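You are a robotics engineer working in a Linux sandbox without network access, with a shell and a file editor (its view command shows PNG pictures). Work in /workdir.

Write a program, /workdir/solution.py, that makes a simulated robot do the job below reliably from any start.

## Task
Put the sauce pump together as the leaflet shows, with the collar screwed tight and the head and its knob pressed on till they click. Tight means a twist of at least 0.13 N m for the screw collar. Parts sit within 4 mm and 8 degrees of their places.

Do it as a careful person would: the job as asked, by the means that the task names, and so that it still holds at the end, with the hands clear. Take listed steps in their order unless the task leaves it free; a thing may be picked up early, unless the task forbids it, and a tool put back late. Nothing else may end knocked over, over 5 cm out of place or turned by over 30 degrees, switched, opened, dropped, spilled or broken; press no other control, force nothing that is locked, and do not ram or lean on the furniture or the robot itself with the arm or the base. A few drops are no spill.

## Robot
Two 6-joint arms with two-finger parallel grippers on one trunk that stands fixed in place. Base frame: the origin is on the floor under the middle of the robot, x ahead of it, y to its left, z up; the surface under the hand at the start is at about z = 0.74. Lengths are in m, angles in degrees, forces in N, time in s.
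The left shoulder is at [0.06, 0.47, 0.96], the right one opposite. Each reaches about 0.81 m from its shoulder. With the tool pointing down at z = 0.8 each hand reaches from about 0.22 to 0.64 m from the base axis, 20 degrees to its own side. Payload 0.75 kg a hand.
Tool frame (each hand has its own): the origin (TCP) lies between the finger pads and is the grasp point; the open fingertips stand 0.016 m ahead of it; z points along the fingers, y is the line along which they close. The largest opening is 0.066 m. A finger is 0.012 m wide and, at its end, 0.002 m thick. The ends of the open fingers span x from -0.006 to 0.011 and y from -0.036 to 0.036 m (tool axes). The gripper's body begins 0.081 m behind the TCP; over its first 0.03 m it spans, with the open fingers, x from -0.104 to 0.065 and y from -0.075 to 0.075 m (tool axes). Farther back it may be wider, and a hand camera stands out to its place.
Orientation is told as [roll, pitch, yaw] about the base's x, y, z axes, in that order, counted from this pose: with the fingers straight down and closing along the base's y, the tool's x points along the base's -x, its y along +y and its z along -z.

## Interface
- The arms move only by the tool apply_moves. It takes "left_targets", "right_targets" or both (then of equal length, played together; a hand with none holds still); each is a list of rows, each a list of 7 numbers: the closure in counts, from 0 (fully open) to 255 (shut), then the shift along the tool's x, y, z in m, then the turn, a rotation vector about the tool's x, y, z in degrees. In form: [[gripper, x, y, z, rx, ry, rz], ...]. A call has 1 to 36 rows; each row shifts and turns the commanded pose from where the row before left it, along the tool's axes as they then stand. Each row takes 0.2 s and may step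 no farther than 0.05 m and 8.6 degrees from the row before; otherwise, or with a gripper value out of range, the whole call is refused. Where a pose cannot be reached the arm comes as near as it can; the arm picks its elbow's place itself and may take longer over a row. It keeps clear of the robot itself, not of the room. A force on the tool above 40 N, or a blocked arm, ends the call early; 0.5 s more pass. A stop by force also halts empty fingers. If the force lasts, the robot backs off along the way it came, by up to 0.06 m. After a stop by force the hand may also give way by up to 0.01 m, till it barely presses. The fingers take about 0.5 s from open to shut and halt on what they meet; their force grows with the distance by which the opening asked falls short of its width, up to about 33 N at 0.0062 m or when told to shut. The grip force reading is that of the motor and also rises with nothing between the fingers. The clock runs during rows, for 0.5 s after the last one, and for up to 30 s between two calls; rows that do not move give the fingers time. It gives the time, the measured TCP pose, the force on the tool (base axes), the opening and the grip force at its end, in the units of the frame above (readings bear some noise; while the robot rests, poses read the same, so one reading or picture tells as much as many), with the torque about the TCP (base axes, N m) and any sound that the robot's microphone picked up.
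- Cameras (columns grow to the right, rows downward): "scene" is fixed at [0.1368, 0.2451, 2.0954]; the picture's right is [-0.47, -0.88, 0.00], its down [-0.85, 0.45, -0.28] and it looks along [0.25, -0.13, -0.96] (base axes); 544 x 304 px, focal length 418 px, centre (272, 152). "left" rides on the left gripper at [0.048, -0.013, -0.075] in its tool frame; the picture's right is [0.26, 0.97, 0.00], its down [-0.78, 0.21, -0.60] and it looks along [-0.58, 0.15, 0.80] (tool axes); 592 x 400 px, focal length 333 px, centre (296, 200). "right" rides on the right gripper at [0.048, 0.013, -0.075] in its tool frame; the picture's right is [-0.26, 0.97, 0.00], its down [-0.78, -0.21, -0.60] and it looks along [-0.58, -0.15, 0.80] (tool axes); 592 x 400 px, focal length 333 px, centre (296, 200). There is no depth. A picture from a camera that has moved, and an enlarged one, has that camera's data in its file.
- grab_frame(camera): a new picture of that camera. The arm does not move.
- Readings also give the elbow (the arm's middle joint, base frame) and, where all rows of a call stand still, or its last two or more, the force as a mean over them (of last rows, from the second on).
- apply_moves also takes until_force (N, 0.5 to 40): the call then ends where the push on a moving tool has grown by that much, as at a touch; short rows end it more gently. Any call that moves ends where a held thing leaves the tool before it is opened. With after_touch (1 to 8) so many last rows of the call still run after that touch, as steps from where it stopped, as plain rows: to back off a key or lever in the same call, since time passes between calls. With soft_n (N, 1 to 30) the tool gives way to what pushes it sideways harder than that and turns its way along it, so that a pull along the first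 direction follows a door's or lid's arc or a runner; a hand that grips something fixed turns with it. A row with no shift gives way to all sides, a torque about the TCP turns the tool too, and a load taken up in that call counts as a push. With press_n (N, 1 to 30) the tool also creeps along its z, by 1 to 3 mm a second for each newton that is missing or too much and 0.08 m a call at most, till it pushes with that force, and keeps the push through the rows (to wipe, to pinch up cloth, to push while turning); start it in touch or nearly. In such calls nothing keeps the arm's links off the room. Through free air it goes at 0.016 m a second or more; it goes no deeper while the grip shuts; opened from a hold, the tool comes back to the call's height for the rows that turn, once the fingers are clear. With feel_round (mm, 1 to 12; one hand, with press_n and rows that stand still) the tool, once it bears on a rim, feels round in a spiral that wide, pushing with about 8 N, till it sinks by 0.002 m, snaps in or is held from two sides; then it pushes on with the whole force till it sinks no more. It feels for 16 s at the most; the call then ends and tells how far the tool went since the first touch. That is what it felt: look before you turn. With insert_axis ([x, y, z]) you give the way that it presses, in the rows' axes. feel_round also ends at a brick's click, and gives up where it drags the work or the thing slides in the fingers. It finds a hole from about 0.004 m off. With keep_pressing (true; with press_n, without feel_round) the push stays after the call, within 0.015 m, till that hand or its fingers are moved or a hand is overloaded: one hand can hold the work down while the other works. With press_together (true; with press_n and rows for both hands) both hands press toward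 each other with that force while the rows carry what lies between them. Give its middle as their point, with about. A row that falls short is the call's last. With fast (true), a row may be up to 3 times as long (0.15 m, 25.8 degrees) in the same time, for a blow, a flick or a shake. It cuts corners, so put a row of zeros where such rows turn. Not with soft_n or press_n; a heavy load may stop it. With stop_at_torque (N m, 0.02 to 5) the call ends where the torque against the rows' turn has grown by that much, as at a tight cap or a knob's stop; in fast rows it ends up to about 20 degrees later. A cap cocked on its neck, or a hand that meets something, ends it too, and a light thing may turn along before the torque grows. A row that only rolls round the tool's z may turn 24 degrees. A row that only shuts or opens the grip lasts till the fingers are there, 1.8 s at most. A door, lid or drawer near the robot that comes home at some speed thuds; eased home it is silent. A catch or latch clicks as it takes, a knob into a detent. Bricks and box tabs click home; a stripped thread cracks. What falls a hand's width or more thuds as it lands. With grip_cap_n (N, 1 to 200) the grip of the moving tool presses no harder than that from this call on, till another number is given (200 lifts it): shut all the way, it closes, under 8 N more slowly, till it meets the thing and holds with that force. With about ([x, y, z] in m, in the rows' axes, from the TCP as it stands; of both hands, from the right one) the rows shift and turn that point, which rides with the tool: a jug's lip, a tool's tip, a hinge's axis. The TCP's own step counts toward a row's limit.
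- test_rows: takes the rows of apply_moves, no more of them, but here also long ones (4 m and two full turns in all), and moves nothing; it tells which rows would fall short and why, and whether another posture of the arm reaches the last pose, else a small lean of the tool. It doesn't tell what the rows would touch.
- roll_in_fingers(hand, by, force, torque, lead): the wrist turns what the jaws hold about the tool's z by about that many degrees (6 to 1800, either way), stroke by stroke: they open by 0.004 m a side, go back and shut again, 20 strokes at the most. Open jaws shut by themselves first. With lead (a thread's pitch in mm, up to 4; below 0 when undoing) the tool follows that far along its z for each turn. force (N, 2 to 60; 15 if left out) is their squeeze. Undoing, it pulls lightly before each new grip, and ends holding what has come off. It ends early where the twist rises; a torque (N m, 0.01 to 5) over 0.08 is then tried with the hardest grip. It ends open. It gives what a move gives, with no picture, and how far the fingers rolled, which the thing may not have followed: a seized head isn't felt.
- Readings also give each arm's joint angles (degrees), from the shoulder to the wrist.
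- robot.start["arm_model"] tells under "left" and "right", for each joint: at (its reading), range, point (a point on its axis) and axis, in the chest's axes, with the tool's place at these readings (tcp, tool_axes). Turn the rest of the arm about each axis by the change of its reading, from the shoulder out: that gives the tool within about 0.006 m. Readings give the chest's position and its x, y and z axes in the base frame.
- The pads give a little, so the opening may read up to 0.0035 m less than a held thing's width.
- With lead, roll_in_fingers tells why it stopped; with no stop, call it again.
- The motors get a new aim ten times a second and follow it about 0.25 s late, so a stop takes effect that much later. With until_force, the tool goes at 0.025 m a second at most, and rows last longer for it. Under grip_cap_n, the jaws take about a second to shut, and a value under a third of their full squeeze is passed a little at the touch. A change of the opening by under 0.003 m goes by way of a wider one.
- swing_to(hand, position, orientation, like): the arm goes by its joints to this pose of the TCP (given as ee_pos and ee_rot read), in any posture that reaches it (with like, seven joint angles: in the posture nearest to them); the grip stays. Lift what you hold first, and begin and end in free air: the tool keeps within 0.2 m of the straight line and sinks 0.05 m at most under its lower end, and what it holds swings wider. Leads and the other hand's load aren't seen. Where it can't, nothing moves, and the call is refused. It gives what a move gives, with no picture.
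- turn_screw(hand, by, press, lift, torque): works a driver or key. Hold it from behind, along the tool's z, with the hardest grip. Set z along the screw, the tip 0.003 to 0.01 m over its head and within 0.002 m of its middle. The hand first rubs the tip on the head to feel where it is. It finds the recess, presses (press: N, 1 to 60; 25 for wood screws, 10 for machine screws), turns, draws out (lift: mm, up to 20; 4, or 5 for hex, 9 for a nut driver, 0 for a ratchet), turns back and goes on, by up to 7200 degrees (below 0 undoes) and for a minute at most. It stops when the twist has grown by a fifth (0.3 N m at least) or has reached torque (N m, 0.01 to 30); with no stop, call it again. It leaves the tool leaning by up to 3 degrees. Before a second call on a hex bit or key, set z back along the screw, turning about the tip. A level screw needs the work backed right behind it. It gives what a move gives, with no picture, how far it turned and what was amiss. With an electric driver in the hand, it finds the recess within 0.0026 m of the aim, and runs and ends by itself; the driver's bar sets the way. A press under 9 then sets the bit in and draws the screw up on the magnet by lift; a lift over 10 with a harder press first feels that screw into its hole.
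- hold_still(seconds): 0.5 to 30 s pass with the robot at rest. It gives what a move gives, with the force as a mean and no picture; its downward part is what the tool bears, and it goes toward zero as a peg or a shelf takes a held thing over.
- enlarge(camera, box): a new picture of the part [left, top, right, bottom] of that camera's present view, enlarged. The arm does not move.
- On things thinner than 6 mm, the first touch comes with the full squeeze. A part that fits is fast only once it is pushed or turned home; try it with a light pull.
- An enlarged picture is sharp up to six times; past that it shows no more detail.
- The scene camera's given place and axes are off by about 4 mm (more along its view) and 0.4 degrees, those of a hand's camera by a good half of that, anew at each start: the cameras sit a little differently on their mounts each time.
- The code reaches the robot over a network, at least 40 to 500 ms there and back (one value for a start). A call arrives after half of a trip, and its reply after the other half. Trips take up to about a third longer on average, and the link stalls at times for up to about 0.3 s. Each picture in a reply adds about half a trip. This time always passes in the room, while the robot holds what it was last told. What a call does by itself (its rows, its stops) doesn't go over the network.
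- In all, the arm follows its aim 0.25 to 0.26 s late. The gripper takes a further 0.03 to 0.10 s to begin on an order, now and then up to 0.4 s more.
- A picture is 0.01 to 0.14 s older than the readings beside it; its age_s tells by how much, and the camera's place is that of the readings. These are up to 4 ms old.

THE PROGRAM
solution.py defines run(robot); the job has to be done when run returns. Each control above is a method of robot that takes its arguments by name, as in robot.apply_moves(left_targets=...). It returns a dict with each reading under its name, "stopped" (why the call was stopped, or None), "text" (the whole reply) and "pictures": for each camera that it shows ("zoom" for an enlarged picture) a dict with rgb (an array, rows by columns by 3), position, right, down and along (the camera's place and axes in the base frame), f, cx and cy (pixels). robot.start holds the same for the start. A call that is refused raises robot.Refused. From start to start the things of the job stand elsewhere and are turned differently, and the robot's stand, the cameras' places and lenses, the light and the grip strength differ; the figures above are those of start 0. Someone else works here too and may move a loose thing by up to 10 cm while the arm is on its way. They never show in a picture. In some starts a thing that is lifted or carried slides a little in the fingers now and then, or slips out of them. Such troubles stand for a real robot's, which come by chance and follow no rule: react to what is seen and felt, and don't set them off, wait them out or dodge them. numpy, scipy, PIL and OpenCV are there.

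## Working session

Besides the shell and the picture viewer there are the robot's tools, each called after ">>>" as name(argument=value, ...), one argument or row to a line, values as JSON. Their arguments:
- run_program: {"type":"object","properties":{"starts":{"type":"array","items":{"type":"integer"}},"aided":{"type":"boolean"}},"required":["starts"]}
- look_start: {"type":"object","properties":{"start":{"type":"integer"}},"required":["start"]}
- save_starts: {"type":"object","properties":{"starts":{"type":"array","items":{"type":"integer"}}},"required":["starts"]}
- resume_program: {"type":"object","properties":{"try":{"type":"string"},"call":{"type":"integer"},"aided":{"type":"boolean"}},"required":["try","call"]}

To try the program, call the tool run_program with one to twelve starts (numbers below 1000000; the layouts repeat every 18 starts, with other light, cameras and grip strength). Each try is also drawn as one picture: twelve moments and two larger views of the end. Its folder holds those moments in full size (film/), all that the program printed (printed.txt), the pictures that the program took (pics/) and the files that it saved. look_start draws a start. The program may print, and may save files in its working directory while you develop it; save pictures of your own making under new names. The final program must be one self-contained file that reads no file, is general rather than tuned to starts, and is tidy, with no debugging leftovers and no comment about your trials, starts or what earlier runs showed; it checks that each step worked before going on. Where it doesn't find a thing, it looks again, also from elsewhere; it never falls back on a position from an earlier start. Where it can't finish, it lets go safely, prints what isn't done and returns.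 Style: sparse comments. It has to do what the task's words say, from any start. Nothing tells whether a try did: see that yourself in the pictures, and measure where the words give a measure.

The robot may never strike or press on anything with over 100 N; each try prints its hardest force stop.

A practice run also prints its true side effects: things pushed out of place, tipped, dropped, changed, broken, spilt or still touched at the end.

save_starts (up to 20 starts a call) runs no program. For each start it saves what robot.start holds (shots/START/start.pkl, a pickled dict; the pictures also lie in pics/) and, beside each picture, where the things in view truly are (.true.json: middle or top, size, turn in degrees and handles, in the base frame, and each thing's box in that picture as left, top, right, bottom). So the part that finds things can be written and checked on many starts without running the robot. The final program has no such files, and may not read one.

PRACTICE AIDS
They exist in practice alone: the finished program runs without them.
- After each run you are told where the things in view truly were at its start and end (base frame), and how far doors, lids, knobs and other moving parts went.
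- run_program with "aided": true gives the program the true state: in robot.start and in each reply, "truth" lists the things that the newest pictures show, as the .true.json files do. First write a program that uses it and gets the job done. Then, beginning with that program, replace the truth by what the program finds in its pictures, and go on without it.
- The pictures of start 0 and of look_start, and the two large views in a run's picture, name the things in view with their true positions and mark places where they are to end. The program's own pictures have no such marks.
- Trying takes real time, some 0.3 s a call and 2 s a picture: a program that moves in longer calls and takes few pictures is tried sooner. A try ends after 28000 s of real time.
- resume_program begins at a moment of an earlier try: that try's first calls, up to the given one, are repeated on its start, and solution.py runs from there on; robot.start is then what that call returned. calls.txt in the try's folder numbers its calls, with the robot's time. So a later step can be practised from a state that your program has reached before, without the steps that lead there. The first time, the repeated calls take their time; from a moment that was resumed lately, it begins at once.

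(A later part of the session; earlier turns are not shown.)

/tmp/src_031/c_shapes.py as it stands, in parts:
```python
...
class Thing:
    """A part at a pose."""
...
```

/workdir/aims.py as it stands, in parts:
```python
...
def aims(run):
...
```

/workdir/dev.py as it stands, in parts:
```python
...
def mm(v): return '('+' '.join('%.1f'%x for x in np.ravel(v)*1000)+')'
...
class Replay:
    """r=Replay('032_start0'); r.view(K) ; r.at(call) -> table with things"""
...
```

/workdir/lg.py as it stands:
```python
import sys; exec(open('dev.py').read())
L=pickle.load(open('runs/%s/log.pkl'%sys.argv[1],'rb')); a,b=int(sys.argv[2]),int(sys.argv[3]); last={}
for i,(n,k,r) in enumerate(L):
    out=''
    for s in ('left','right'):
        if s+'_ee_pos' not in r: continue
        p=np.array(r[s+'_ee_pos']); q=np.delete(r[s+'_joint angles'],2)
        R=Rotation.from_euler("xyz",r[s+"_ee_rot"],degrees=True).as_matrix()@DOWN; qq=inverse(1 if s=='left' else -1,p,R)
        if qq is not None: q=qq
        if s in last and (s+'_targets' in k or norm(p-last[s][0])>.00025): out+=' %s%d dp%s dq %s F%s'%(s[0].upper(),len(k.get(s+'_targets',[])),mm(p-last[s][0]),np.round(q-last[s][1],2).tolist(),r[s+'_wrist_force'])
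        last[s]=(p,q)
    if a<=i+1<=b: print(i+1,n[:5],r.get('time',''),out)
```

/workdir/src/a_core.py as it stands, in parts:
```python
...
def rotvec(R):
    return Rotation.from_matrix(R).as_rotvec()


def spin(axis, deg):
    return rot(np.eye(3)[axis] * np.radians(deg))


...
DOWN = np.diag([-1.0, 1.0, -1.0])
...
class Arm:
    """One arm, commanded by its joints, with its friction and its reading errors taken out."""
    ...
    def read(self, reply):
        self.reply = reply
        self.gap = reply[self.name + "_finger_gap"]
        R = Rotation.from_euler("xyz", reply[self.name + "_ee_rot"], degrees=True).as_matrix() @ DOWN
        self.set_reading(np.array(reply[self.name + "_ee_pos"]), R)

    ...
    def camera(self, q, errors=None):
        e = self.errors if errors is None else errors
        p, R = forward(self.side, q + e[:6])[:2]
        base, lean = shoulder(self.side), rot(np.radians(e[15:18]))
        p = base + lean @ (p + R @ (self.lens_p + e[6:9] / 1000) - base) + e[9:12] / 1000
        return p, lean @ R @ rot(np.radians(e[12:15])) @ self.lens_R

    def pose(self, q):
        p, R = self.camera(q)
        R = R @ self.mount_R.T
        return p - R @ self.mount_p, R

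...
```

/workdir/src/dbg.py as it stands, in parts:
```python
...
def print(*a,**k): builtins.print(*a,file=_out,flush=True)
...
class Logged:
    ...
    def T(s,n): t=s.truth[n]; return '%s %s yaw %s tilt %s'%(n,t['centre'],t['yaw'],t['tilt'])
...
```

View /workdir/pics/m1.png

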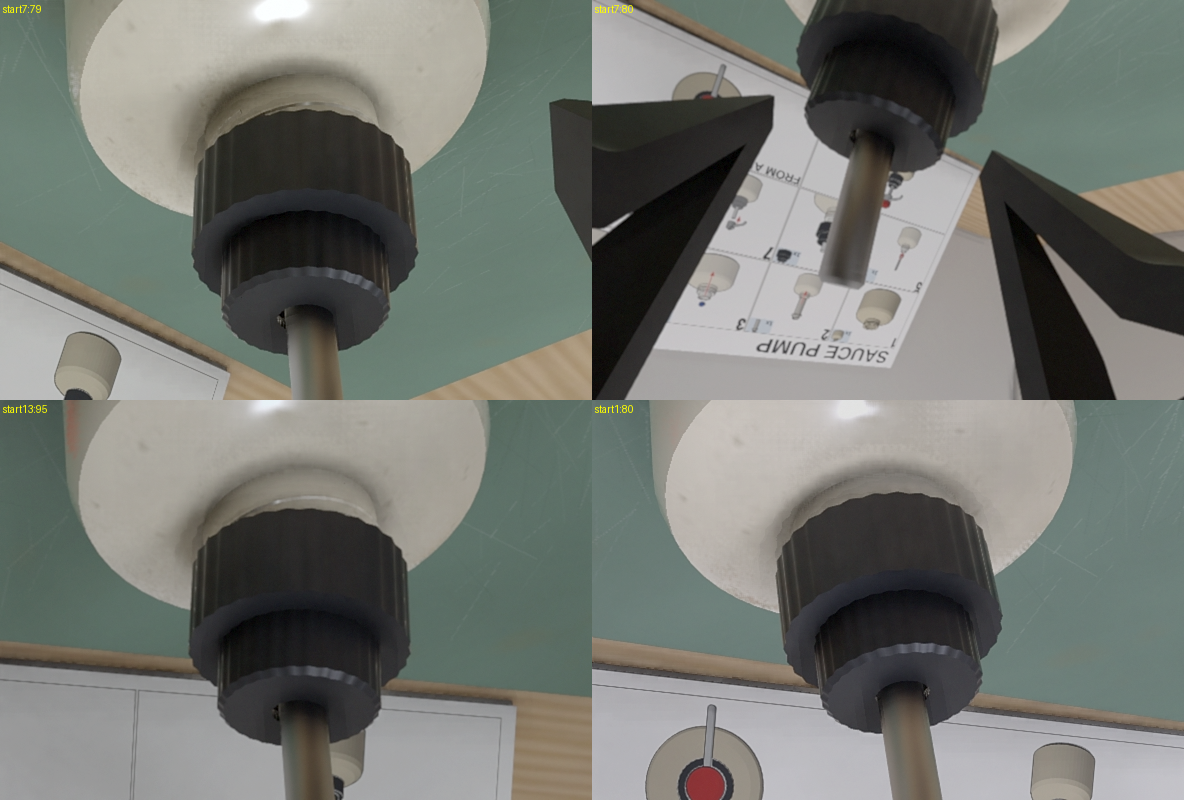

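```bash
cd /workdir; for s in 10; do echo "== $s"; grep -v "in hand\|LACK\|stopped in row\| stroke " runs/033_start$s/dbg.txt | cut -c1-140 | head -120; done
```

```text
== 10
[13 p11] survey cro(-3.3 5.7 -0.5) kno(-2.5 6.2 -4.7) bal(-4.1 4.6 -0.0) col(-2.5 5.7 -0.1) bar(-3.9 4.8 0.4) plu(-4.2 5.8 -0.1) hea(-2.4 5.
[27 p18] cal left [0.23 0.56] [ 0.9 -0.2 -0.4 -3.7  0.4 -0.6]
[42 p25] cal right [0.26 0.27] [-0.6 -0.5  0.2  2.6 -0.8 -5.5]
[45 p26]  sight barrel left 1 0.78 err(-3.9 4.4 -1.3) tilt 86/86
[47 p27]  sight barrel left 2 0.81 err(-3.8 3.8 -1.0) tilt 86/86
[55 p27]  grasp barrel tilt 72 cost 4.7 gap 29.5 [ 49.  13. 124. -13.  35.  63.]
[64 p30]  measure [0.76 0.62] tip (-6.0 3.3 9.6) mid (-4.5 3.0 119.5) t1.5 true (-5.0 3.0 119.0) t2
[71 p33]  measure [0.61 0.61] tip (-1.5 1.7 -0.9) mid (-1.3 1.8 109.1) t0.2 true (-2.0 2.0 109.0) t0
[78 p36]  measure [0.71 0.61] tip (-2.7 1.8 1.8) mid (-2.2 1.6 111.8) t0.6 true (-2.0 2.0 111.0) t1
[91 p39]  measure [0.73 0.61] tip (-2.0 2.0 3.6) mid (-2.0 2.1 113.6) t0.1 true (-2.0 2.0 113.0) t0
[103 p42]  measure [0.74 0.62] tip (-1.2 1.6 3.6) mid (-3.1 2.3 113.5) t2.0 true (-3.0 2.0 113.0) t2
[112 p45]  measure [0.74 0.61] tip (-2.2 1.9 3.7) mid (-2.1 1.7 113.7) t0.3 true (-2.0 2.0 113.0) t1
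[119 p48]  measure [0.73 0.62] tip (-2.6 2.5 3.5) mid (-2.9 2.2 113.5) t0.3 true (-3.0 2.0 113.0) t0
[122 p48]  enter False (-2.6 2.5 3.5) (2.1 0.1 2.3) 
[130 p51]  measure [0.6 0.6] tip (-5.0 1.7 1.9) mid (-3.6 1.9 111.8) t1.7 true (-4.0 2.0 111.0) t2
[135 p54]  measure [0.75 0.6 ] tip (-1.3 2.4 -0.4) mid (-2.1 2.1 109.6) t0.7 true (-2.0 2.0 109.0) t0
[141 p57]  measure [0.73 0.62] tip (-1.8 1.8 3.4) mid (-2.1 1.5 113.4) t0.2 true (-2.0 2.0 113.0) t0
[148 p60]  measure [0.76 0.63] tip (-1.2 1.4 6.1) mid (-2.4 1.2 116.1) t1.1 true (-2.0 1.0 115.0) t1
[160 p63]  measure [0.73 0.63] tip (-0.2 1.2 2.3) mid (-2.3 2.0 112.2) t2.1 true (-2.0 2.0 112.0) t2
[171 p66]  measure [0.75 0.62] tip (-2.6 1.8 4.3) mid (-2.1 2.0 114.3) t0.7 true (-2.0 2.0 114.0) t1
[174 p66]  enter False (-2.6 1.8 4.3) (1.8 1.0 1.6) 
[189 p69]  measure [0.74 0.6 ] tip (-6.1 2.1 3.0) mid (-4.4 1.7 113.0) t2.0 true (-4.0 2.0 113.0) t2
[198 p72]  measure [0.76 0.64] tip (-1.8 1.5 5.6) mid (-2.0 1.6 115.6) t0.2 true (-2.0 2.0 115.0) t1
[204 p75]  measure [0.73 0.63] tip (0.6 0.9 3.1) mid (-1.5 1.3 113.1) t2.0 true (-2.0 2.0 113.0) t2
[213 p75]  enter True (1.0 -1.6 5.6) (-1.1 -1.7 -8.8) 
[217 p75]  lowered barrel (-2.8 -3.8 3.0) [10.8, -9.2, 15.4]  sep 52
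[223 p76] CHECK barrel True 0.73 high 0.6 true (0.0 0.0 18.0) t0 crock 0.69 err(-3.5 5.9 -0.5) tilt 0/0
[226 p77]  sight ball left 1 0.87 err(-3.0 4.3 -0.7) tilt 0/0
[228 p78]  sight ball left 2 0.84 err(-2.9 4.0 -1.5) tilt 0/0
[234 p78]  grasp ball tilt 36 cost 2.2 gap 14.5 [  24.   37.   89.   46.   58. -108.]
[242 p81]  measure [0.95 0.6  0.71] tip (-3.8 0.5 21.3) mid (-4.2 0.2 85.3) t0.4 true (-4.0 1.0 85.0) t2
[249 p84]  measure [0.89 0.63 0.66] tip (-1.2 0.0 6.2) mid (-1.7 -0.3 70.2) t0.7 true (-2.0 0.0 70.0) t1
[249 p84]  lowered ball (-1.6 -0.4 3.2) [2.6, -2.4, 0.2]  sep 51
   [251] {'heard': 'thud'}
[255 p85] CHECK ball True 0.75 true (0.0 0.0 -24.0) t58
[258 p86]  sight spring right 1 0.69 err(-4.5 2.5 0.5) tilt 0/0
[260 p87]  sight spring right 2 0.63 err(-2.9 2.1 0.6) tilt 1/0
[265 p87]  grasp spring tilt 42 cost 1.1 gap 21.6 [ 49.  45.  72.  42.  40. -66.]
[273 p90]  measure [0.65 0.61 0.78] tip (4.3 1.6 20.8) mid (4.8 0.8 106.8) t2.2 true (5.0 2.0 108.0) t1
[283 p93]  measure [0.79 0.64 0.76] tip (1.3 -0.1 9.2) mid (0.4 0.7 95.2) t1.9 true (1.0 1.0 95.0) t2
[294 p96]  measure [0.72 0.6  0.77] tip (1.2 0.0 8.0) mid (1.0 -0.4 94.0) t1.1 true (2.0 0.0 95.0) t1
[299 p96]  enter True (0.6 0.3 6.3) (-1.7 -1.2 -13.6) 
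[300 p96]  lowered spring (-0.0 1.5 -1.0) [0.4, 1.0, 1.9]  sep 59
[306 p97] CHECK spring True 1.20 true (-1.0 0.0 4.0) t0
[309 p98]  sight plunger left 1 0.90 err(-3.2 4.8 -0.8) tilt 0/0
[311 p99]  sight plunger left 2 0.86 err(-3.4 4.9 -1.3) tilt 0/0
[317 p99]  grasp plunger tilt 38 cost 1.2 gap 10.8 [ 29.  30.  89. -35.  38.  66.]
[325 p102]  measure [0.73 0.63 0.71] tip (-4.0 1.5 13.4) mid (-3.7 1.1 119.4) t0.8 true (-3.0 1.0 120.0) t1
[340 p105]  measure [0.72 0.64 0.67] tip (-1.0 0.3 4.9) mid (-1.8 -0.0 110.9) t0.6 true (-2.0 0.0 111.0) t0
[347 p108]  measure [0.71 0.63 0.65] tip (-1.9 0.6 4.1) mid (-2.8 -0.1 110.1) t1.0 true (-2.0 -1.0 111.0) t1
[353 p111]  measure [0.72 0.63 0.65] tip (-1.2 -0.7 3.8) mid (-2.6 -1.2 109.7) t1.4 true (-2.0 -2.0 110.0) t1
[360 p114]  measure [0.72 0.63 0.65] tip (-1.7 -0.4 5.7) mid (-3.1 -1.1 111.7) t1.5 true (-3.0 -1.0 112.0) t1
[369 p117]  measure [0.73 0.65 0.63] tip (-1.1 0.7 5.1) mid (-2.6 -0.4 111.1) t1.9 true (-2.0 -1.0 111.0) t2
[377 p120]  measure [0.7  0.64 0.64] tip (-1.2 -0.9 5.5) mid (-3.3 -1.9 111.4) t2.4 true (-3.0 -2.0 111.0) t2
[378 p120]  enter True (-1.2 -0.9 5.5) (-1.4 1.0 -8.7) 
[379 p120]  lowered plunger (-0.9 -0.4 -2.4) [1.6, -2.1, 2.2]  sep 51
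[385 p121] CHECK plunger True 0.6 high 0.9 true (-1.0 1.0 84.0) t0 crock 0.59 err(-4.3 5.9 -0.6) tilt 0/0
[388 p122]  sight collar right 1 0.73 err(-1.9 5.7 -1.1) tilt 0/0
[390 p123]  sight collar right 2 0.76 err(-1.9 6.3 -1.5) tilt 0/0
[395 p123]  grasp collar tilt 41 cost 3.4 gap 55.1 [ 23.  46.  75.  46.  54. -91.]
[403 p126]  measure [0.79 0.6  0.79] tip (7.6 2.2 24.9) mid (7.7 2.0 95.9) t0.4 true (8.0 2.0 96.0) t1
[411 p129]  measure [0.81 0.63 0.85] tip (1.0 -0.6 7.1) mid (1.0 -0.7 78.1) t0.5 true (1.0 -1.0 77.0) t1
[412 p129]  enter True (1.0 -0.6 7.1) (-0.2 -0.2 -12.9) 
[423 p129]  lowered collar (-0.3 0.8 0.8) [-4.7, -5.8, 2.1]  sep 65
[429 p130] CHECK collar True 0.77 high -1.3 true (0.0 1.0 67.0) t0 crock 0.69 err(-3.3 5.4 -0.6) tilt 0/0
[429 p130]  turn left [ 45.  -1. -88.]
[511 p141]  front 179.07322593252462 [148. 210.] -91.0 8.0 err(-3.4 5.6 -0.6) tilt 0/0
[514 p142]  sight head right 1 0.85 err(-3.3 5.2 0.3) tilt 0/0 yaw 7/7
[516 p143]  sight head right 2 0.78 err(-3.0 6.5 0.5) tilt 0/0 yaw 7/7
[521 p143]  grasp head tilt 10 cost 5.5 gap 29.3 [ 24.  38.  81. -11.  56.  59.]
[530 p144]  set down head [ 0.4616 -0.1249  0.75  ]
[532 p145]  sight head right 1 0.64 err(-2.9 4.1 -0.2) tilt 0/0 yaw 120/119
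[534 p146]  sight head right 2 0.63 err(-1.7 5.5 -1.4) tilt 0/0 yaw 120/119
[539 p146]  grasp head tilt 46 cost 2.9 gap 29.3 [ 57.  49.  73. -52.  72. 120.]
[547 p149]  measure [0.8  0.82 0.76] tip (-0.0 -1.0 18.7) mid (-0.3 -0.7 86.7) t0.8 true (-0.3 -0.4 87.0) t1
[556 p152]  measure [0.8  0.8  0.81] tip (0.0 -0.3 3.1) mid (-0.1 -0.2 71.1) t0.3 true (-0.3 -0.4 71.0) t1
[558 p152]  enter True (0.0 -0.3 3.1) (-0.4 0.6 -3.3) 
   [561] {'heard': 'snap'}
[561 p152]  lowered head (-1.2 -1.3 2.6) [-0.8, -2.5, 7.8] snap sep 52
[567 p153] CHECK head True 0.63 high 1.9 true (0.6 0.2 138.0) t1 crock 0.89 err(-3.6 6.2 -0.7) tilt 0/0
[570 p154]  sight knob right 1 0.88 err(-2.0 7.4 -4.3) tilt 0/0
[573 p155]  sight knob left 1 0.82 err(-1.3 1.5 -1.5) tilt 0/0
[575 p156]  sight knob left 2 0.85 err(-1.4 4.0 -1.8) tilt 0/0
[579 p156]  grasp knob tilt 41 cost 1.4 gap 38.8 [ 60.  44.  79. -47.  41.  86.]
[587 p159]  measure [0.81 0.79 0.79] tip (-0.8 1.6 27.6) mid (-0.7 1.8 55.8) t0.9 true (-0.6 1.8 54.0) t0
[597 p162]  measure [0.78 0.78 0.81] tip (-0.7 0.9 9.0) mid (-0.4 1.0 37.1) t1.2 true (-0.6 1.8 35.0) t1
Traceback (most recent call last):
  File "solution.py", line 1967, in run
    try: plain_run(robot)
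         ~~~~~~~~~^^^^^^^
  File "solution.py", line 1868, in run
    step()
    ~~~~^^
  File "solution.py", line 1847, in assemble
    self.persist(self.fit_part, name)
    ~~~~~~~~~~~~^^^^^^^^^^^^^^^^^^^^^
  File "solution.py", line 1819, in persist
    return step(*args)
  File "solution.py", line 1841, in fit_part
    self.install(arm)
    ~~~~~~~~~~~~^^^^^
  File "solution.py", line 1496, in install
    R = self.line_up(arm, R)
  File "solution.py", line 1518, in line_up
    arm.settle(aim, arm.held.p, tol)
    ~~~~~~~~~~^^^^^^^^^^^^^^^^^^^^^^
  File "solution.py", line 282, in settle
    self.must(self.play([aim + strain] * 3 + [aim]))
              ~~~~~~~~~^^^^^^^^^^^^^^^^^^^^^^^^^^^^
  File "solution.py", line 206, in play
    self.read(self.robot.apply_moves(**{self.name + "_targets": rows[k:k + 36]}, **options))
              ~~~~~~~~~~~~~~~~~~~~~~^^^^^^^^^^^^^^^^^^^^^^^^^^^^^^^^^^^^^^^^^^^^^^^^^^^^^^^
  File "solution.py", line 1883, in f
    if len(s.log)>CAP: raise RuntimeError('CAP')
                       ^^^^^^^^^^^^^^^^^^^^^^^^^
RuntimeError: CAP

END calls 601 pics 162 real 1999 cpu 259
```

```bash
cd /workdir; python3 lg.py 033_start10 64 122 | sed 's/ R[0-9]* dp.*//' | cut -c1-130; grep "in hand" runs/033_start10/dbg.txt | head -8
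```

```text
64 grab_  
65 apply 140.0  L1 dp(1.2 0.7 -1.4) dq [0.01, 0.41, -0.03, -1.13, 0.35, 1.31] F[-2.6, 6.2, 0.2]
66 apply 141.8  L6 dp(2.0 0.6 -3.2) dq [-0.13, 0.53, -0.05, -0.91, 0.0, 0.6] F[-1.1, 3.0, 1.4]
67 apply 143.6  L6 dp(-0.7 -1.7 -1.4) dq [0.1, 0.14, -0.01, -0.1, -0.22, 0.67] F[-0.3, 2.4, 0.3]
68 enlar  
69 apply 149.1 
70 enlar  
71 grab_  
72 apply 154.3  L6 dp(-2.0 -0.4 1.4) dq [0.18, -0.31, 0.21, 0.29, 0.14, -0.61] F[0.8, -1.5, 0.0]
73 apply 156.1  L6 dp(0.7 -1.4 0.1) dq [0.02, 0.34, -0.67, 0.24, 0.09, -0.39] F[0.0, 0.2, -0.5]
74 apply 158.0  L6 dp(0.7 0.9 0.9) dq [-0.14, -0.16, -0.02, 0.37, -0.1, -0.5] F[-0.7, 1.5, -1.1]
75 enlar  
76 apply 163.5  L0 dp(0.1 0.0 0.5) dq [-0.03, -0.1, 0.09, -0.04, -0.14, 0.08] F[-0.6, -0.9, -0.3]
77 enlar  
78 grab_  
79 apply 168.5  L6 dp(-0.1 1.7 0.2) dq [-0.02, -0.19, 0.52, -0.58, 0.14, 0.67] F[-0.1, 1.5, -0.2]
80 apply 169.9  L4 dp(-0.1 0.0 -0.1) dq [-0.01, -0.03, 0.03, 0.09, -0.05, 0.1] F[0.8, -0.7, -0.7]
81 apply 171.4  L4 dp(-0.1 -0.2 0.2) dq [0.02, 0.02, -0.09, 0.08, 0.05, -0.2] F[-0.4, -0.3, -0.8]
82 apply 172.8  L4 dp(-0.1 -0.4 0.6) dq [0.0, -0.06, -0.06, 0.18, -0.09, -0.16] F[-0.2, -0.1, -1.4]
83 apply 174.2  L4 dp(-0.1 -1.0 0.1) dq [0.01, -0.04, 0.07, -0.1, -0.31, 0.16] F[1.9, -3.4, -0.6]
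84 apply 175.6  L4 dp(-0.4 0.5 -1.4) dq [0.01, 0.0, 0.22, -0.04, 0.02, 0.32] F[3.3, -5.7, -0.4]
85 apply 177.0  L4 dp(0.2 0.8 -0.2) dq [-0.02, 0.03, -0.03, 0.06, 0.19, -0.12] F[0.3, 0.1, -0.4]
86 apply 178.5  L4 dp(0.2 -0.3 1.0) dq [0.03, 0.04, -0.16, -0.13, 0.11, -0.14] F[-1.1, 1.4, -0.6]
87 apply 179.9  L4 dp(0.4 -0.2 1.5) dq [-0.01, -0.08, 0.06, -0.42, -0.08, 0.41] F[3.4, -2.7, -0.4]
88 enlar  
89 apply 185.3  L0 dp(-0.4 0.0 -0.5) dq [0.02, -0.02, 0.06, 0.11, 0.01, -0.08] F[0.5, -1.4, -0.5]
90 enlar  
91 grab_  
92 apply 191.3  L4 dp(-0.1 -0.4 -4.4) dq [-0.13, -0.17, 1.41, -1.52, -1.25, 1.52] F[5.5, -8.0, 0.9]
93 apply 192.9  L4 dp(-2.1 1.1 1.1) dq [0.3, -0.02, -0.08, 0.1, 1.12, -0.02] F[0.5, 1.0, -0.7]
94 apply 194.3  L4 dp(-0.2 -0.7 2.1) dq [0.09, -0.03, -0.16, -0.22, 0.17, 0.08] F[-0.9, 2.2, -1.6]
95 apply 195.7  L4 dp(0.1 -0.4 1.4) dq [0.03, -0.01, -0.11, -0.19, 0.07, 0.21] F[1.1, -0.5, -0.3]
96 apply 197.1  L4 dp(0.0 0.0 0.0) dq [0.01, 0.03, -0.03, -0.05, 0.06, 0.38] F[2.8, -2.6, -0.4]
97 apply 198.5  L4 dp(-0.5 1.3 -1.2) dq [0.01, 0.0, 0.02, 0.45, 0.33, -0.2] F[0.6, 0.3, -0.8]
98 apply 200.1  L4 dp(0.3 -0.2 0.7) dq [0.0, 0.01, 0.01, -0.35, -0.01, 0.57] F[1.4, -1.9, -0.5]
99 apply 201.5  L4 dp(0.0 0.8 -0.3) dq [-0.04, -0.07, 0.11, 0.13, 0.04, -0.1] F[0.3, -0.9, 0.0]
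100 enlar  
101 apply 207.0 
102 enlar  
103 grab_  
104 apply 211.9  L6 dp(1.2 -2.5 -1.9) dq [-0.28, 0.36, -1.85, 3.89, -0.51, -4.62] F[-1.0, 0.5, -1.8]
105 apply 213.8  L6 dp(-0.3 -0.7 1.8) dq [0.08, -0.1, 0.04, -0.38, -0.0, 0.4] F[2.3, -4.0, -0.9]
106 apply 215.7  L6 dp(0.7 1.9 0.1) dq [-0.15, -0.15, 0.19, 0.12, 0.04, -0.12] F[-0.4, 0.4, -0.8]
107 apply 217.1  L4 dp(0.2 -0.5 1.2) dq [0.01, 0.04, -0.31, 0.21, 0.09, -0.37] F[-2.4, 4.2, -0.7]
108 apply 218.5  L4 dp(1.0 0.0 -0.1) dq [-0.18, -0.14, 0.23, -0.04, -0.6, 0.04] F[1.0, -1.9, -0.4]
109 enlar  
110 apply 224.0 
111 enlar  
112 grab_  
113 apply 230.0  L4 dp(-0.1 -1.2 -4.3) dq [-0.07, 0.0, 0.99, -1.13, -1.11, 1.1] F[4.0, -4.9, 0.0]
114 apply 231.4  L4 dp(-0.4 2.4 3.6) dq [0.13, -0.06, -0.49, 0.37, 1.33, -0.36] F[0.6, 1.3, -0.7]
115 apply 232.8  L4 dp(-0.5 -0.8 0.3) dq [0.09, 0.06, -0.18, 0.1, 0.11, -0.11] F[-0.7, 0.0, -0.8]
116 enlar  
117 apply 238.3  L0 dp(-0.1 -0.2 0.3) dq [0.02, -0.0, -0.05, 0.04, 0.03, -0.02] F[0.1, 0.8, -0.4]
118 enlar  
119 grab_  
120 apply 243.9  L3 dp(-1.4 0.5 -3.3) dq [0.14, 0.03, 0.78, -0.9, 0.02, 0.97] F[0.3, -0.8, 6.2]
121 apply 245.2  L3 dp(0.5 -0.3 -0.2) dq [0.02, 0.15, 0.07, -0.76, -0.0, 0.36] F[-1.0, 1.4, 7.8]
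122 apply 246.4  L3 dp(0.7 -0.6 0.0) dq [0.01, 0.2, -0.13, -0.54, -0.01, 0.17] F[-1.0, 1.6, 6.4]
[64 p30]   in hand [0.54 0.11] (-1.6 -0.6 -0.4) 0.4
[71 p33]   in hand [0.44 0.19] (-2.5 -0.0 1.5) 0.4
[78 p36]   in hand [0.51 0.17] (0.0 -0.3 0.1) 0.1
[91 p39]   in hand [0.53 0.22] (0.6 -0.4 0.6) 0.2
[103 p42]   in hand [0.53 0.13] (0.2 -0.0 1.0) 1.1
[112 p45]   in hand [0.53 0.22] (0.3 -0.3 0.2) 0.1
[119 p48]   in hand [0.52 0.28] (0.0 -0.2 0.1) 0.2
[130 p51]   in hand [0.43 0.16] (-2.3 0.2 -0.7) 1.3
```

```bash
cd /workdir; cat aims.py | head -30; python3 aims.py 033_start10 72 99 | cut -c1-200; cat dev.py | head -60
```

```text
import sys; exec(open('dev.py').read())
def aims(run):
    L=pickle.load(open('runs/%s/log.pkl'%run,'rb')); cmd={}; out=[]; last={}
    for i,(n,k,r) in enumerate(L):
        for s,sd in (('left',1),('right',-1)):
            if s+'_ee_pos' not in r: continue
            p=np.array(r[s+'_ee_pos']); R=Rotation.from_euler("xyz",r[s+"_ee_rot"],degrees=True).as_matrix()@DOWN; q=inverse(sd,p,R)
            if n=='swing_to' and k['hand']==s: cmd[s]=(np.array(k['position']),Rotation.from_euler("xyz",k['orientation'],degrees=True).as_matrix()@DOWN)
            if s+'_targets' in k:
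                P,Q=cmd[s]; A=[]; a0=inverse(sd,P,Q)
                for row in k[s+'_targets']:
                    P=P+Q@row[1:4]; Q=Q@rot(np.radians(row[4:])); A.append(inverse(sd,P,Q))
                cmd[s]=(p,R) if r['stopped'] else (P,Q)
                if all(a is not None for a in A) and q is not None and last[s] is not None: out.append(dict(call=i+1,side=sd,a0=a0,A=np.array(A),q0=last[s],q=q,stop=r['stopped'],F=r[s+'_wrist_force'],gap=r[s+'_finger_gap']))
            last[s]=q
    return out
if __name__=='__main__':
    a,b=map(int,sys.argv[2:4])
    for c in aims(sys.argv[1]):
        if a<=c['call']<=b and len(c['A'])<9: print(c['call'],np.round(c['q']).astype(int),' '.join('j%d[%s|%.2f]'%(j,' '.join('%.1f'%x for x in c['A'][:,j]-c['q0'][j]),c['q'][j]-c['q0'][j]) for j in (1,2)))
72 [ 56  45  64 -77  53 -79] j1[-4.0 -4.0 -1.5 -0.5 -0.5 -1.8|-0.31] j2[-1.9 -1.9 -0.5 0.1 0.1 -0.3|0.21]
73 [ 56  45  63 -77  53 -80] j1[-3.7 -3.7 -1.3 -0.2 -0.2 -1.5|0.34] j2[-2.2 -2.2 -0.8 -0.2 -0.2 -0.6|-0.67]
74 [ 56  45  63 -76  53 -80] j1[-4.2 -4.2 -1.8 -0.7 -0.7 -2.0|-0.16] j2[-1.4 -1.4 -0.0 0.6 0.6 0.1|-0.02]
79 [ 56  45  64 -77  53 -79] j1[-4.1 -4.1 -1.6 -0.6 -0.6 -1.7|-0.19] j2[-1.4 -1.4 0.0 0.6 0.6 0.1|0.52]
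80 [ 56  45  64 -77  53 -79] j1[-1.5 -1.5 -1.5 -1.5|-0.03] j2[-0.5 -0.5 -0.5 -0.4|0.03]
81 [ 56  45  64 -77  53 -80] j1[-1.5 -1.5 -1.5 -1.5|0.02] j2[-0.6 -0.6 -0.6 -0.4|-0.09]
82 [ 56  45  64 -77  53 -80] j1[-1.5 -1.5 -1.5 -1.5|-0.06] j2[-0.7 -0.7 -0.7 -0.4|-0.06]
83 [ 56  45  64 -77  53 -80] j1[-1.5 -1.5 -1.5 -1.5|-0.04] j2[-0.6 -0.6 -0.6 -0.3|0.07]
84 [ 56  45  64 -77  53 -79] j1[-1.5 -1.5 -1.5 -1.5|0.00] j2[-0.6 -0.6 -0.6 -0.3|0.22]
85 [ 56  45  64 -77  53 -79] j1[-1.5 -1.5 -1.5 -1.5|0.03] j2[-0.9 -0.9 -0.9 -0.5|-0.03]
86 [ 56  45  64 -77  53 -79] j1[-1.5 -1.5 -1.5 -1.5|0.04] j2[-1.0 -1.0 -1.0 -0.5|-0.16]
87 [ 56  45  64 -77  53 -79] j1[-1.5 -1.5 -1.5 -1.5|-0.08] j2[-0.9 -0.9 -0.9 -0.4|0.06]
92 [ 56  45  65 -79  52 -78] j1[-2.1 -2.1 -2.1 -2.1|-0.17] j2[0.8 0.8 0.8 1.0|1.41]
93 [ 56  44  65 -79  53 -78] j1[-1.5 -1.5 -1.5 -1.5|-0.02] j2[-1.2 -1.2 -1.2 -0.7|-0.08]
94 [ 56  44  65 -79  53 -78] j1[-1.5 -1.5 -1.5 -1.5|-0.03] j2[-1.2 -1.2 -1.2 -0.6|-0.16]
95 [ 56  44  65 -79  53 -77] j1[-1.5 -1.5 -1.5 -1.5|-0.01] j2[-0.9 -0.9 -0.9 -0.3|-0.11]
96 [ 56  44  65 -79  53 -77] j1[-1.5 -1.5 -1.5 -1.5|0.03] j2[-0.6 -0.6 -0.6 -0.2|-0.03]
97 [ 56  44  65 -79  54 -77] j1[-1.5 -1.5 -1.5 -1.5|0.00] j2[-0.4 -0.4 -0.4 -0.2|0.02]
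98 [ 56  44  65 -79  54 -77] j1[-1.5 -1.5 -1.5 -1.5|0.01] j2[-0.6 -0.6 -0.6 -0.3|0.01]
99 [ 56  44  65 -79  54 -77] j1[-1.5 -1.5 -1.5 -1.5|-0.07] j2[-0.5 -0.5 -0.5 -0.2|0.11]
import glob,json,pickle,time,sys,os
for f in sorted(glob.glob('/workdir/src/[a-y]_*.py')): exec(compile(open(f).read(),f,'exec'))
from PIL import Image
from util import mont
np.set_printoptions(precision=4,suppress=True,linewidth=170)
def mm(v): return '('+' '.join('%.1f'%x for x in np.ravel(v)*1000)+')'
def picture(a):
    r,n=a.split(':'); f=glob.glob('/workdir/runs/%s*/pics/%s*.png'%(r,n))[0]
    j=json.load(open(f[:-4]+'.json')); j['rgb']=np.array(Image.open(f).convert('RGB')); return j
def draw(view,things,pose=None,k=1,others=(),edges=False):
    im=(255*np.clip(view.rgb/255,0,1)**.7).astype(np.uint8)
    im=cv2.resize(im,None,fx=k,fy=k,interpolation=cv2.INTER_CUBIC)
    eye=(pose or (view.p,))[0]
    for t in things:
        X,T,_=t.edges(eye,max(4/k/view.scale(t.middle),.0005),[o for o in [*things,*others] if o is not t])
        X=X[view.sees(X)]
        for u in view.project(X,pose): 
            if abs(u).max()<5000: cv2.circle(im,tuple(((u+.5)*k*16-8).round().astype(int).tolist()),14,(255,255,0),-1,cv2.LINE_AA,4)
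    return im
class Data:
    def __init__(s,d):
        s.dir=d; s.views=pickle.load(open(d+'/views.pkl','rb'))
        fs=sorted(f for f in glob.glob(d+'/pics/*.png') if '/000_' not in f); assert len(fs)==len(s.views),(len(fs),len(s.views))
        for v,f in zip(s.views,fs): v['file']=f
        s.truth=s.views[0]['truth']
        for v in s.views[1:]:
            for k,t in v.get('truth',{}).items(): s.truth.setdefault(k,t)
        s.board=np.array(s.truth['board']['centre'][:2]+[0.])
        s.arms={}
        for n in ('left','right'):
            a=Arm.__new__(Arm)
            class Rb: start={n+'_finger_gap':.066,n+'_ee_rot':[0,0,0],n+'_ee_pos':[.35,0.2*(1 if n=='left' else -1),1.],'pictures':{n:s.pic(d+'/pics/000_%s.png'%n)}}
            s.arms[n]=Arm(Rb,n)
    def pic(s,f):
        j=json.load(open(f[:-4]+'.json')); j['rgb']=np.array(Image.open(f).convert('RGB')); return j
    def view(s,v):
        a=s.arms[v['arm']]; p=s.pic(v['file'])
        if a.gain is None: a.gain=colour_gain(p['rgb'])
        w=View(p,a.gain); w.q=v['q']; w.gap=v['gap']; w.p,w.R=a.camera(w.q); w.hands=[Hand(a.side,*a.pose(w.q),v['gap'],2)]; w.doubt=np.array([1,1,.8,.2,.2,.2]); w.truth=v['truth']
        return w
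    def of(s,arm,tag): return [s.view(v) for v in s.views if v.get('arm')==arm and v['tag']==tag]
    def scene(s):
        p=s.pic(s.views[0]['file']); g=colour_gain(p['rgb']); rgb=cv2.resize(p['rgb'],None,fx=4,fy=4)
        for v in s.views:
            if v['tag']=='tile':
                x,y=v['box']; t=s.pic(v['file']); rgb[4*y:4*y+304,4*x:4*x+544]=t['rgb']
        return View(dict(p,rgb=rgb,f=4*p['f'],cx=4*p['cx'],cy=4*p['cy']),g)
def true(t):
    n=t['name'].split()[-1]; h=SHAPES[n].height; R=spin(2,t['yaw']-(90 if n=='head' else 0)); c=np.array(t['centre'])
    return Thing(n,c-R@[.033*(n=='head'),0,t['size'][2]/2],R)
DIRS=sorted(glob.glob('/workdir/runs/02[56]_*'),key=lambda d:int(d.split('start')[-1]))
def crop(v,t,size,px=250,others=()):
    c=v.project(t.middle); h=size*v.scale(t.middle)/2; k=px/2/h
    w=View.__new__(View); w.__dict__=dict(v.__dict__); w.rgb=cv2.warpAffine(v.rgb,np.array([[k,0,px/2-k*c[0]],[0,k,px/2-k*c[1]]]),(px,px),flags=cv2.INTER_CUBIC); w.f=v.f*k; w.centre=px/2+k*(v.centre-c)
    return draw(w,[t,*others])
def both(n=7):
    a,b=[pickle.load(open('/tmp/ims%d.pkl'%k,'rb')) for k in (0,1)]; mont((a[0]+b[0])[:35],n,'pics/m1.png',labels=a[1]+b[1])

class Replay:
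    """r=Replay('032_start0'); r.view(K) ; r.at(call) -> table with things"""
```

```bash
cd /workdir; sed -n 60,90p dev.py; cat > an40.py <<'E'
import sys; sys.argv=sys.argv[:1]+['x']; exec(open('aims.py').read().split("if __name__")[0])
run='033_start10'; V,S=pickle.load(open('runs/%s/state.pkl'%run,'rb')); r=Replay(run)
A=aims(run)
class Rb: start=None
def arm_of(snap,i):
    a=Arm.__new__(Arm); a.side=1-2*i; a.errors=snap['arms'][i]['errors']; a.mount_p=snap['arms'][i]['mount_p']
    a.lens_R=Rotation.from_matrix(spin(2,-14.8*a.side)@np.array([[0,-0.802,-0.5973],[1,0,0],[0,-0.5973,0.802]])).as_matrix(); a.lens_p=np.array([0.045,-0.0127*a.side,-0.075])
    p,R=a.camera(snap['arms'][i]['q']); a.mount_R=snap['arms'][i]['R'].T@R
    return a
for c in A:
    if 72<=c['call']<=122 and c['side']==1:
        sn=[s for s in S if s['call']<=c['call'] and s['label']==' measure'][-1]; a=arm_of(sn,0); h=sn['arms'][0]['held']; cr=Thing(*[t for t in sn['things'] if t[0]=='crock'][0])
        tip=lambda q:(lambda p,R:p+R@h[1]-cr.top)(*a.pose(q))
        print(c['call'],sn['call'],mm(tip(c['q0'])),mm(tip(c['q'])),np.round(c['A'][0]-c['q0'],1),np.round(c['q']-c['q0'],2))
E
python3 an40.py
```

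```text
    """r=Replay('032_start0'); r.view(K) ; r.at(call) -> table with things"""
    def __init__(s,run):
        s.dir='/workdir/runs/'+run; s.views,s.snaps=pickle.load(open(s.dir+'/state.pkl','rb'))
        s.files=sorted((f for f in glob.glob(s.dir+'/pics/*.png') if '/000_' not in f),key=lambda f:int(f.split('/')[-1].split('_')[0]))
    def view(s,k):
        m=s.views[k]; f=s.files[k-1]; j=json.load(open(f[:-4]+'.json')); j['rgb']=np.array(Image.open(f).convert('RGB'))
        v=View(j,m['gain']); v.p,v.R,v.doubt=m['p'],m['R'],m['doubt']; v.hands=[Hand(*h) for h in m['hands']]; return v
    def at(s,call,label=''):
        n=[x for x in s.snaps if x['call']<=call and label in x['label']][-1]; t=Table(n['board']); t.things={a[0]:Thing(*a) for a in n['things']}; t.stack=n['stack']; t.snap=n
        t.held=next((Thing(*a['held']).moved(a['p'],a['R']) for a in n['arms'] if a['held']),None); return t
72 71 (1.6 -0.7 0.9) (-0.7 -0.3 2.3) [-0.3 -4.  -1.9  1.3  1.9 -1.9] [ 0.18 -0.31  0.21  0.29  0.14 -0.61]
73 71 (-0.7 -0.3 2.3) (0.0 -1.7 2.4) [-0.5 -3.7 -2.2  1.   1.7 -1.3] [ 0.02  0.34 -0.67  0.24  0.09 -0.39]
74 71 (0.0 -1.7 2.4) (0.4 -0.5 3.2) [-0.6 -4.2 -1.4  0.7  1.6 -0.9] [-0.14 -0.16 -0.02  0.37 -0.1  -0.5 ]
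79 78 (0.0 -1.0 3.6) (0.5 0.6 3.9) [-0.4 -4.1 -1.4  0.   1.9 -0.2] [-0.02 -0.19  0.52 -0.58  0.14  0.67]
80 78 (0.5 0.6 3.9) (0.3 0.3 3.8) [ 0.2 -1.5 -0.5 -0.4 -0.1 -0. ] [-0.01 -0.03  0.03  0.09 -0.05  0.1 ]
81 78 (0.3 0.3 3.8) (0.1 0.4 4.0) [ 0.2 -1.5 -0.6 -0.4 -0.  -0. ] [ 0.02  0.02 -0.09  0.08  0.05 -0.2 ]
82 78 (0.1 0.4 4.0) (-0.1 -0.2 4.5) [ 0.1 -1.5 -0.7 -0.4 -0.1 -0.1] [ 0.   -0.06 -0.06  0.18 -0.09 -0.16]
83 78 (-0.1 -0.2 4.5) (-0.3 -1.5 4.6) [ 0.  -1.5 -0.6 -0.5 -0.2 -0. ] [ 0.01 -0.04  0.07 -0.1  -0.31  0.16]
84 78 (-0.3 -1.5 4.6) (-0.8 -1.2 3.2) [-0.  -1.5 -0.6 -0.4  0.2  0. ] [ 0.01  0.    0.22 -0.04  0.02  0.32]
85 78 (-0.8 -1.2 3.2) (-0.6 -0.1 3.0) [-0.  -1.5 -0.9 -0.5  0.4 -0.1] [-0.02  0.03 -0.03  0.06  0.19 -0.12]
86 78 (-0.6 -0.1 3.0) (-0.1 -0.2 4.0) [-0.  -1.5 -1.  -0.6  0.2 -0.1] [ 0.03  0.04 -0.16 -0.13  0.11 -0.14]
87 78 (-0.1 -0.2 4.0) (0.9 -0.9 5.6) [ 0.  -1.5 -0.9 -0.5  0.1 -0.1] [-0.01 -0.08  0.06 -0.42 -0.08  0.41]
92 91 (0.8 -0.6 5.4) (1.1 -1.5 0.9) [-0.2 -2.1  0.8 -1.4 -1.5  0.9] [-0.13 -0.17  1.41 -1.52 -1.25  1.52]
93 91 (1.1 -1.5 0.9) (-0.6 0.2 2.2) [ 0.4 -1.5 -1.2 -0.1  1.5 -0.3] [ 0.3  -0.02 -0.08  0.1   1.12 -0.02]
94 91 (-0.6 0.2 2.2) (-0.2 -0.7 4.4) [ 0.1 -1.5 -1.2 -0.5  0.4 -0.2] [ 0.09 -0.03 -0.16 -0.22  0.17  0.08]
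95 91 (-0.2 -0.7 4.4) (0.2 -1.4 5.8) [ 0.  -1.5 -0.9 -0.5  0.3 -0.1] [ 0.03 -0.01 -0.11 -0.19  0.07  0.21]
96 91 (0.2 -1.4 5.8) (0.3 -2.0 5.9) [-0.  -1.5 -0.6 -0.4  0.3  0. ] [ 0.01  0.03 -0.03 -0.05  0.06  0.38]
97 91 (0.3 -2.0 5.9) (-0.6 -0.5 4.6) [-0.  -1.5 -0.4 -0.3  0.5  0. ] [ 0.01  0.    0.02  0.45  0.33 -0.2 ]
98 91 (-0.6 -0.5 4.6) (0.1 -1.4 5.4) [-0.1 -1.5 -0.6 -0.5 -0.   0. ] [ 0.    0.01  0.01 -0.35 -0.01  0.57]
99 91 (0.1 -1.4 5.4) (-0.1 -0.4 5.1) [-0.1 -1.5 -0.5 -0.4  0.2  0.1] [-0.04 -0.07  0.11  0.13  0.04 -0.1 ]
104 103 (1.6 -1.0 4.9) (-1.5 -1.0 2.3) [-0.9 -3.6 -3.7  4.3  1.2 -5.4] [-0.28  0.36 -1.85  3.89 -0.51 -4.62]
105 103 (-1.5 -1.0 2.3) (-1.2 -2.2 4.2) [-0.6 -4.  -1.9  0.3  1.8 -0.7] [ 0.08 -0.1   0.04 -0.38 -0.    0.4 ]
106 103 (-1.2 -2.2 4.2) (-0.7 -0.1 4.3) [-0.8 -3.9 -2.   0.7  1.8 -1.2] [-0.15 -0.15  0.19  0.12  0.04 -0.12]
107 103 (-0.7 -0.1 4.3) (-0.5 -0.4 5.5) [-0.1 -1.6 -0.5 -0.5 -0.4  0. ] [ 0.01  0.04 -0.31  0.21  0.09 -0.37]
108 103 (-0.5 -0.4 5.5) (0.3 -0.8 5.3) [-0.2 -1.6 -0.4 -0.6 -0.6  0.1] [-0.18 -0.14  0.23 -0.04 -0.6   0.04]
113 112 (0.6 -0.7 5.6) (0.7 -2.3 1.2) [-0.3 -2.2  0.8 -1.4 -1.6  0.8] [-0.07  0.    0.99 -1.13 -1.11  1.1 ]
114 112 (0.7 -2.3 1.2) (0.8 0.6 5.0) [ 0.2 -1.5 -1.2 -0.2  1.5 -0.3] [ 0.13 -0.06 -0.49  0.37  1.33 -0.36]
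115 112 (0.8 0.6 5.0) (0.3 -0.1 5.3) [ 0.1 -1.5 -0.8 -0.4 -0.  -0.1] [ 0.09  0.06 -0.18  0.1   0.11 -0.11]
120 119 (0.4 -0.3 5.5) (-0.5 0.5 2.3) [ 0.1 -0.4  1.2 -0.8 -0.1  1. ] [ 0.14  0.03  0.78 -0.9   0.02  0.97]
121 119 (-0.5 0.5 2.3) (0.8 0.5 2.2) [ 0.   0.2 -0.3 -0.3 -0.   0.1] [ 0.02  0.15  0.07 -0.76 -0.    0.36]
122 119 (0.8 0.5 2.2) (2.1 0.1 2.3) [ 0.   0.2 -0.3 -0.3 -0.   0.1] [ 0.01  0.2  -0.13 -0.54 -0.01  0.17]
```

```bash
cd /workdir; cat > an41.py <<'E'
exec(open('dev.py').read())
for run in sorted(glob.glob('runs/033_*')):
    L=pickle.load(open(run+'/log.pkl','rb')); last={}; D={'left':[],'right':[]}
    for i,(n,k,r) in enumerate(L):
        for s in D:
            if s+'_ee_pos' in r: last[s]=(np.array(r[s+'_ee_pos']),Rotation.from_euler("xyz",r[s+"_ee_rot"],degrees=True).as_matrix()@DOWN)
        if n in('grab_frame','enlarge') and k['camera']!='scene':
            s=k['camera']; P=list(r['pictures'].values())[0]; C=np.array([P['right'],P['down'],P['along']]).T; p,R=last[s]
            D[s].append(np.r_[(P['position']-p)@R,np.ravel(R.T@C)])
    for s in D:
        j=json.load(open(run+'/pics/000_%s.json'%s)); d=np.array(D[s]); m=np.median(d,0)
        print(run[9:],s,len(d),'median',mm(m[:3]),'sd',mm(d[:,:3].std(0)),'rot sd',np.round(np.degrees(d[:,3:].std(0)).max(),2))
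print(L[20][2].keys()); print(j.keys())
E
python3 an41.py; cat runs/033_start10/calls.txt | head -5; ls runs/033_start10
```

```text
start1 left 42 median (48.6 -14.0 -74.0) sd (0.7 0.6 0.5) rot sd 0.04
start1 right 39 median (48.8 14.4 -73.7) sd (0.8 0.3 0.5) rot sd 0.05
start10 left 70 median (49.2 -12.3 -74.8) sd (1.3 1.0 0.5) rot sd 0.06
start10 right 81 median (47.3 13.4 -72.9) sd (0.5 1.0 0.3) rot sd 0.04
start11 left 52 median (48.0 -13.6 -74.2) sd (0.5 0.5 0.5) rot sd 0.04
start11 right 52 median (49.0 13.9 -74.1) sd (0.5 0.5 0.4) rot sd 0.04
start13 left 31 median (47.9 -14.0 -74.0) sd (0.5 0.6 0.2) rot sd 0.06
start13 right 34 median (49.1 13.8 -73.9) sd (0.6 0.6 0.4) rot sd 0.05
start15 left 86 median (47.5 -13.5 -73.9) sd (0.5 0.5 0.3) rot sd 0.06
start15 right 55 median (49.4 12.7 -74.6) sd (0.3 0.7 0.3) rot sd 0.05
start3 left 58 median (48.9 -12.3 -74.9) sd (0.5 0.6 0.3) rot sd 0.04
start3 right 44 median (47.5 13.5 -73.6) sd (0.5 0.7 0.3) rot sd 0.04
start6 left 48 median (48.7 -11.3 -74.3) sd (0.6 0.5 0.3) rot sd 0.05
start6 right 57 median (47.1 12.0 -73.4) sd (0.8 1.0 0.4) rot sd 0.06
start7 left 35 median (48.9 -12.5 -74.6) sd (0.3 0.6 0.3) rot sd 0.04
start7 right 37 median (47.4 13.1 -73.4) sd (0.4 0.7 0.2) rot sd 0.06
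dict_keys(['stopped', 'taken', 'truth', 'pictures'])
dict_keys(['position', 'right', 'down', 'along', 'f', 'cx', 'cy', 'age_s'])
1 1.9 s swing_to
2 3.5 s swing_to
3 3.6 s grab_frame
4 3.9 s enlarge
5 4.0 s enlarge
calls.txt
dbg.txt
film
film.png
log.pkl
pics
printed.txt
solution.py
state.pkl
```

```bash
cd /workdir; cat > an41.py <<'E'
exec(open('dev.py').read())
for run in sorted(glob.glob('runs/033_*')):
    L=pickle.load(open(run+'/log.pkl','rb')); last={}; D={'left':[],'right':[]}
    for i,(n,k,r) in enumerate(L):
        for s in D:
            if s+'_ee_pos' in r: last[s]=(np.array(r[s+'_ee_pos']),Rotation.from_euler("xyz",r[s+"_ee_rot"],degrees=True).as_matrix()@DOWN)
        if n in('grab_frame','enlarge') and k['camera']!='scene':
            s=k['camera']; P=list(r['pictures'].values())[0]; C=np.array([P['right'],P['down'],P['along']]).T; p,R=last[s]
            D[s].append((P['position']-p,R,C))
    for s in D:
        A=np.concatenate([np.c_[R,np.eye(3)] for _,R,_ in D[s]]); y=np.concatenate([d for d,_,_ in D[s]]); x=np.linalg.lstsq(A,y,rcond=None)[0]; res=(y-A@x).reshape(-1,3)
        M=np.array([R.T@C for _,R,C in D[s]]); M0=Rotation.from_matrix(M).mean().as_matrix(); rr=np.degrees([rotvec(Rotation.from_matrix(m@M0.T).as_matrix()) for m in M])
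        print(run[9:],s,'tool',mm(x[:3]),'base',mm(x[3:]),'res',mm(res.std(0)),'max',mm(abs(res).max()),'rot',np.round(rr.std(0),2))
for i in range(1,40):
    if 'pictures' in L[i][2] and L[i][0]=='apply_moves': print(L[i][2].keys(), L[i][2]['pictures'].keys()); break
print([x for x in L if x[0]=='grab_frame'][3][2]['taken'])
E
python3 an41.py
```

```text
start1 left tool (47.6 -12.6 -75.0) base (-1.4 -1.1 -1.2) res (0.2 0.1 0.1) max (0.6) rot [0.03 0.05 0.03]
start1 right tool (47.8 12.7 -75.1) base (-1.8 0.6 -1.7) res (0.1 0.2 0.2) max (0.4) rot [0.05 0.03 0.04]
start10 left tool (47.7 -12.6 -75.0) base (-1.0 1.2 -1.1) res (0.2 0.2 0.2) max (0.5) rot [0.06 0.05 0.05]
start10 right tool (47.8 12.6 -75.0) base (0.7 1.8 -1.6) res (0.2 0.2 0.2) max (1.1) rot [0.04 0.05 0.04]
start11 left tool (47.6 -12.6 -75.0) base (-0.8 -1.0 -0.9) res (0.2 0.2 0.2) max (0.6) rot [0.04 0.04 0.03]
start11 right tool (47.7 12.7 -74.8) base (-1.5 0.1 -1.1) res (0.2 0.2 0.1) max (0.5) rot [0.03 0.03 0.04]
start13 left tool (47.5 -12.7 -75.1) base (-0.9 -0.9 -1.2) res (0.2 0.2 0.2) max (0.8) rot [0.06 0.04 0.06]
start13 right tool (47.6 12.6 -75.1) base (-1.6 0.2 -1.5) res (0.2 0.2 0.2) max (0.4) rot [0.04 0.03 0.03]
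start15 left tool (47.6 -12.5 -75.2) base (-0.0 -1.3 -1.1) res (0.2 0.2 0.2) max (0.5) rot [0.06 0.05 0.04]
start15 right tool (47.7 12.6 -74.9) base (-1.2 -0.8 -1.1) res (0.1 0.1 0.1) max (0.4) rot [0.05 0.05 0.03]
start3 left tool (47.7 -12.6 -75.2) base (-0.8 0.7 -1.0) res (0.2 0.2 0.2) max (0.4) rot [0.04 0.05 0.04]
start3 right tool (47.6 12.6 -75.2) base (0.2 1.4 -1.3) res (0.1 0.1 0.1) max (0.4) rot [0.04 0.05 0.03]
start6 left tool (47.6 -12.6 -75.1) base (0.2 1.5 -1.1) res (0.2 0.2 0.1) max (0.5) rot [0.05 0.05 0.03]
start6 right tool (47.5 12.7 -75.3) base (1.6 0.8 -1.9) res (0.2 0.2 0.4) max (2.0) rot [0.06 0.05 0.06]
start7 left tool (47.6 -12.7 -75.1) base (-0.7 0.8 -0.9) res (0.2 0.1 0.2) max (0.5) rot [0.03 0.04 0.03]
start7 right tool (47.8 12.6 -74.9) base (0.3 1.4 -1.1) res (0.2 0.2 0.2) max (0.6) rot [0.05 0.04 0.03]
dict_keys(['stopped', 'time', 'left_ee_pos', 'left_ee_rot', 'left_wrist_force', 'left_moment', 'left_finger_gap', 'left_gripper_force', 'left_joint angles', 'left_elbow', 'right_ee_pos', 'right_ee_rot', 'right_wrist_force', 'right_moment', 'right_finger_gap', 'right_gripper_force', 'right_joint angles', 'right_elbow', "left joints allow a turn about the tool's z of", 'chest position', 'chest axes', 'truth', 'pictures']) dict_keys([])
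```

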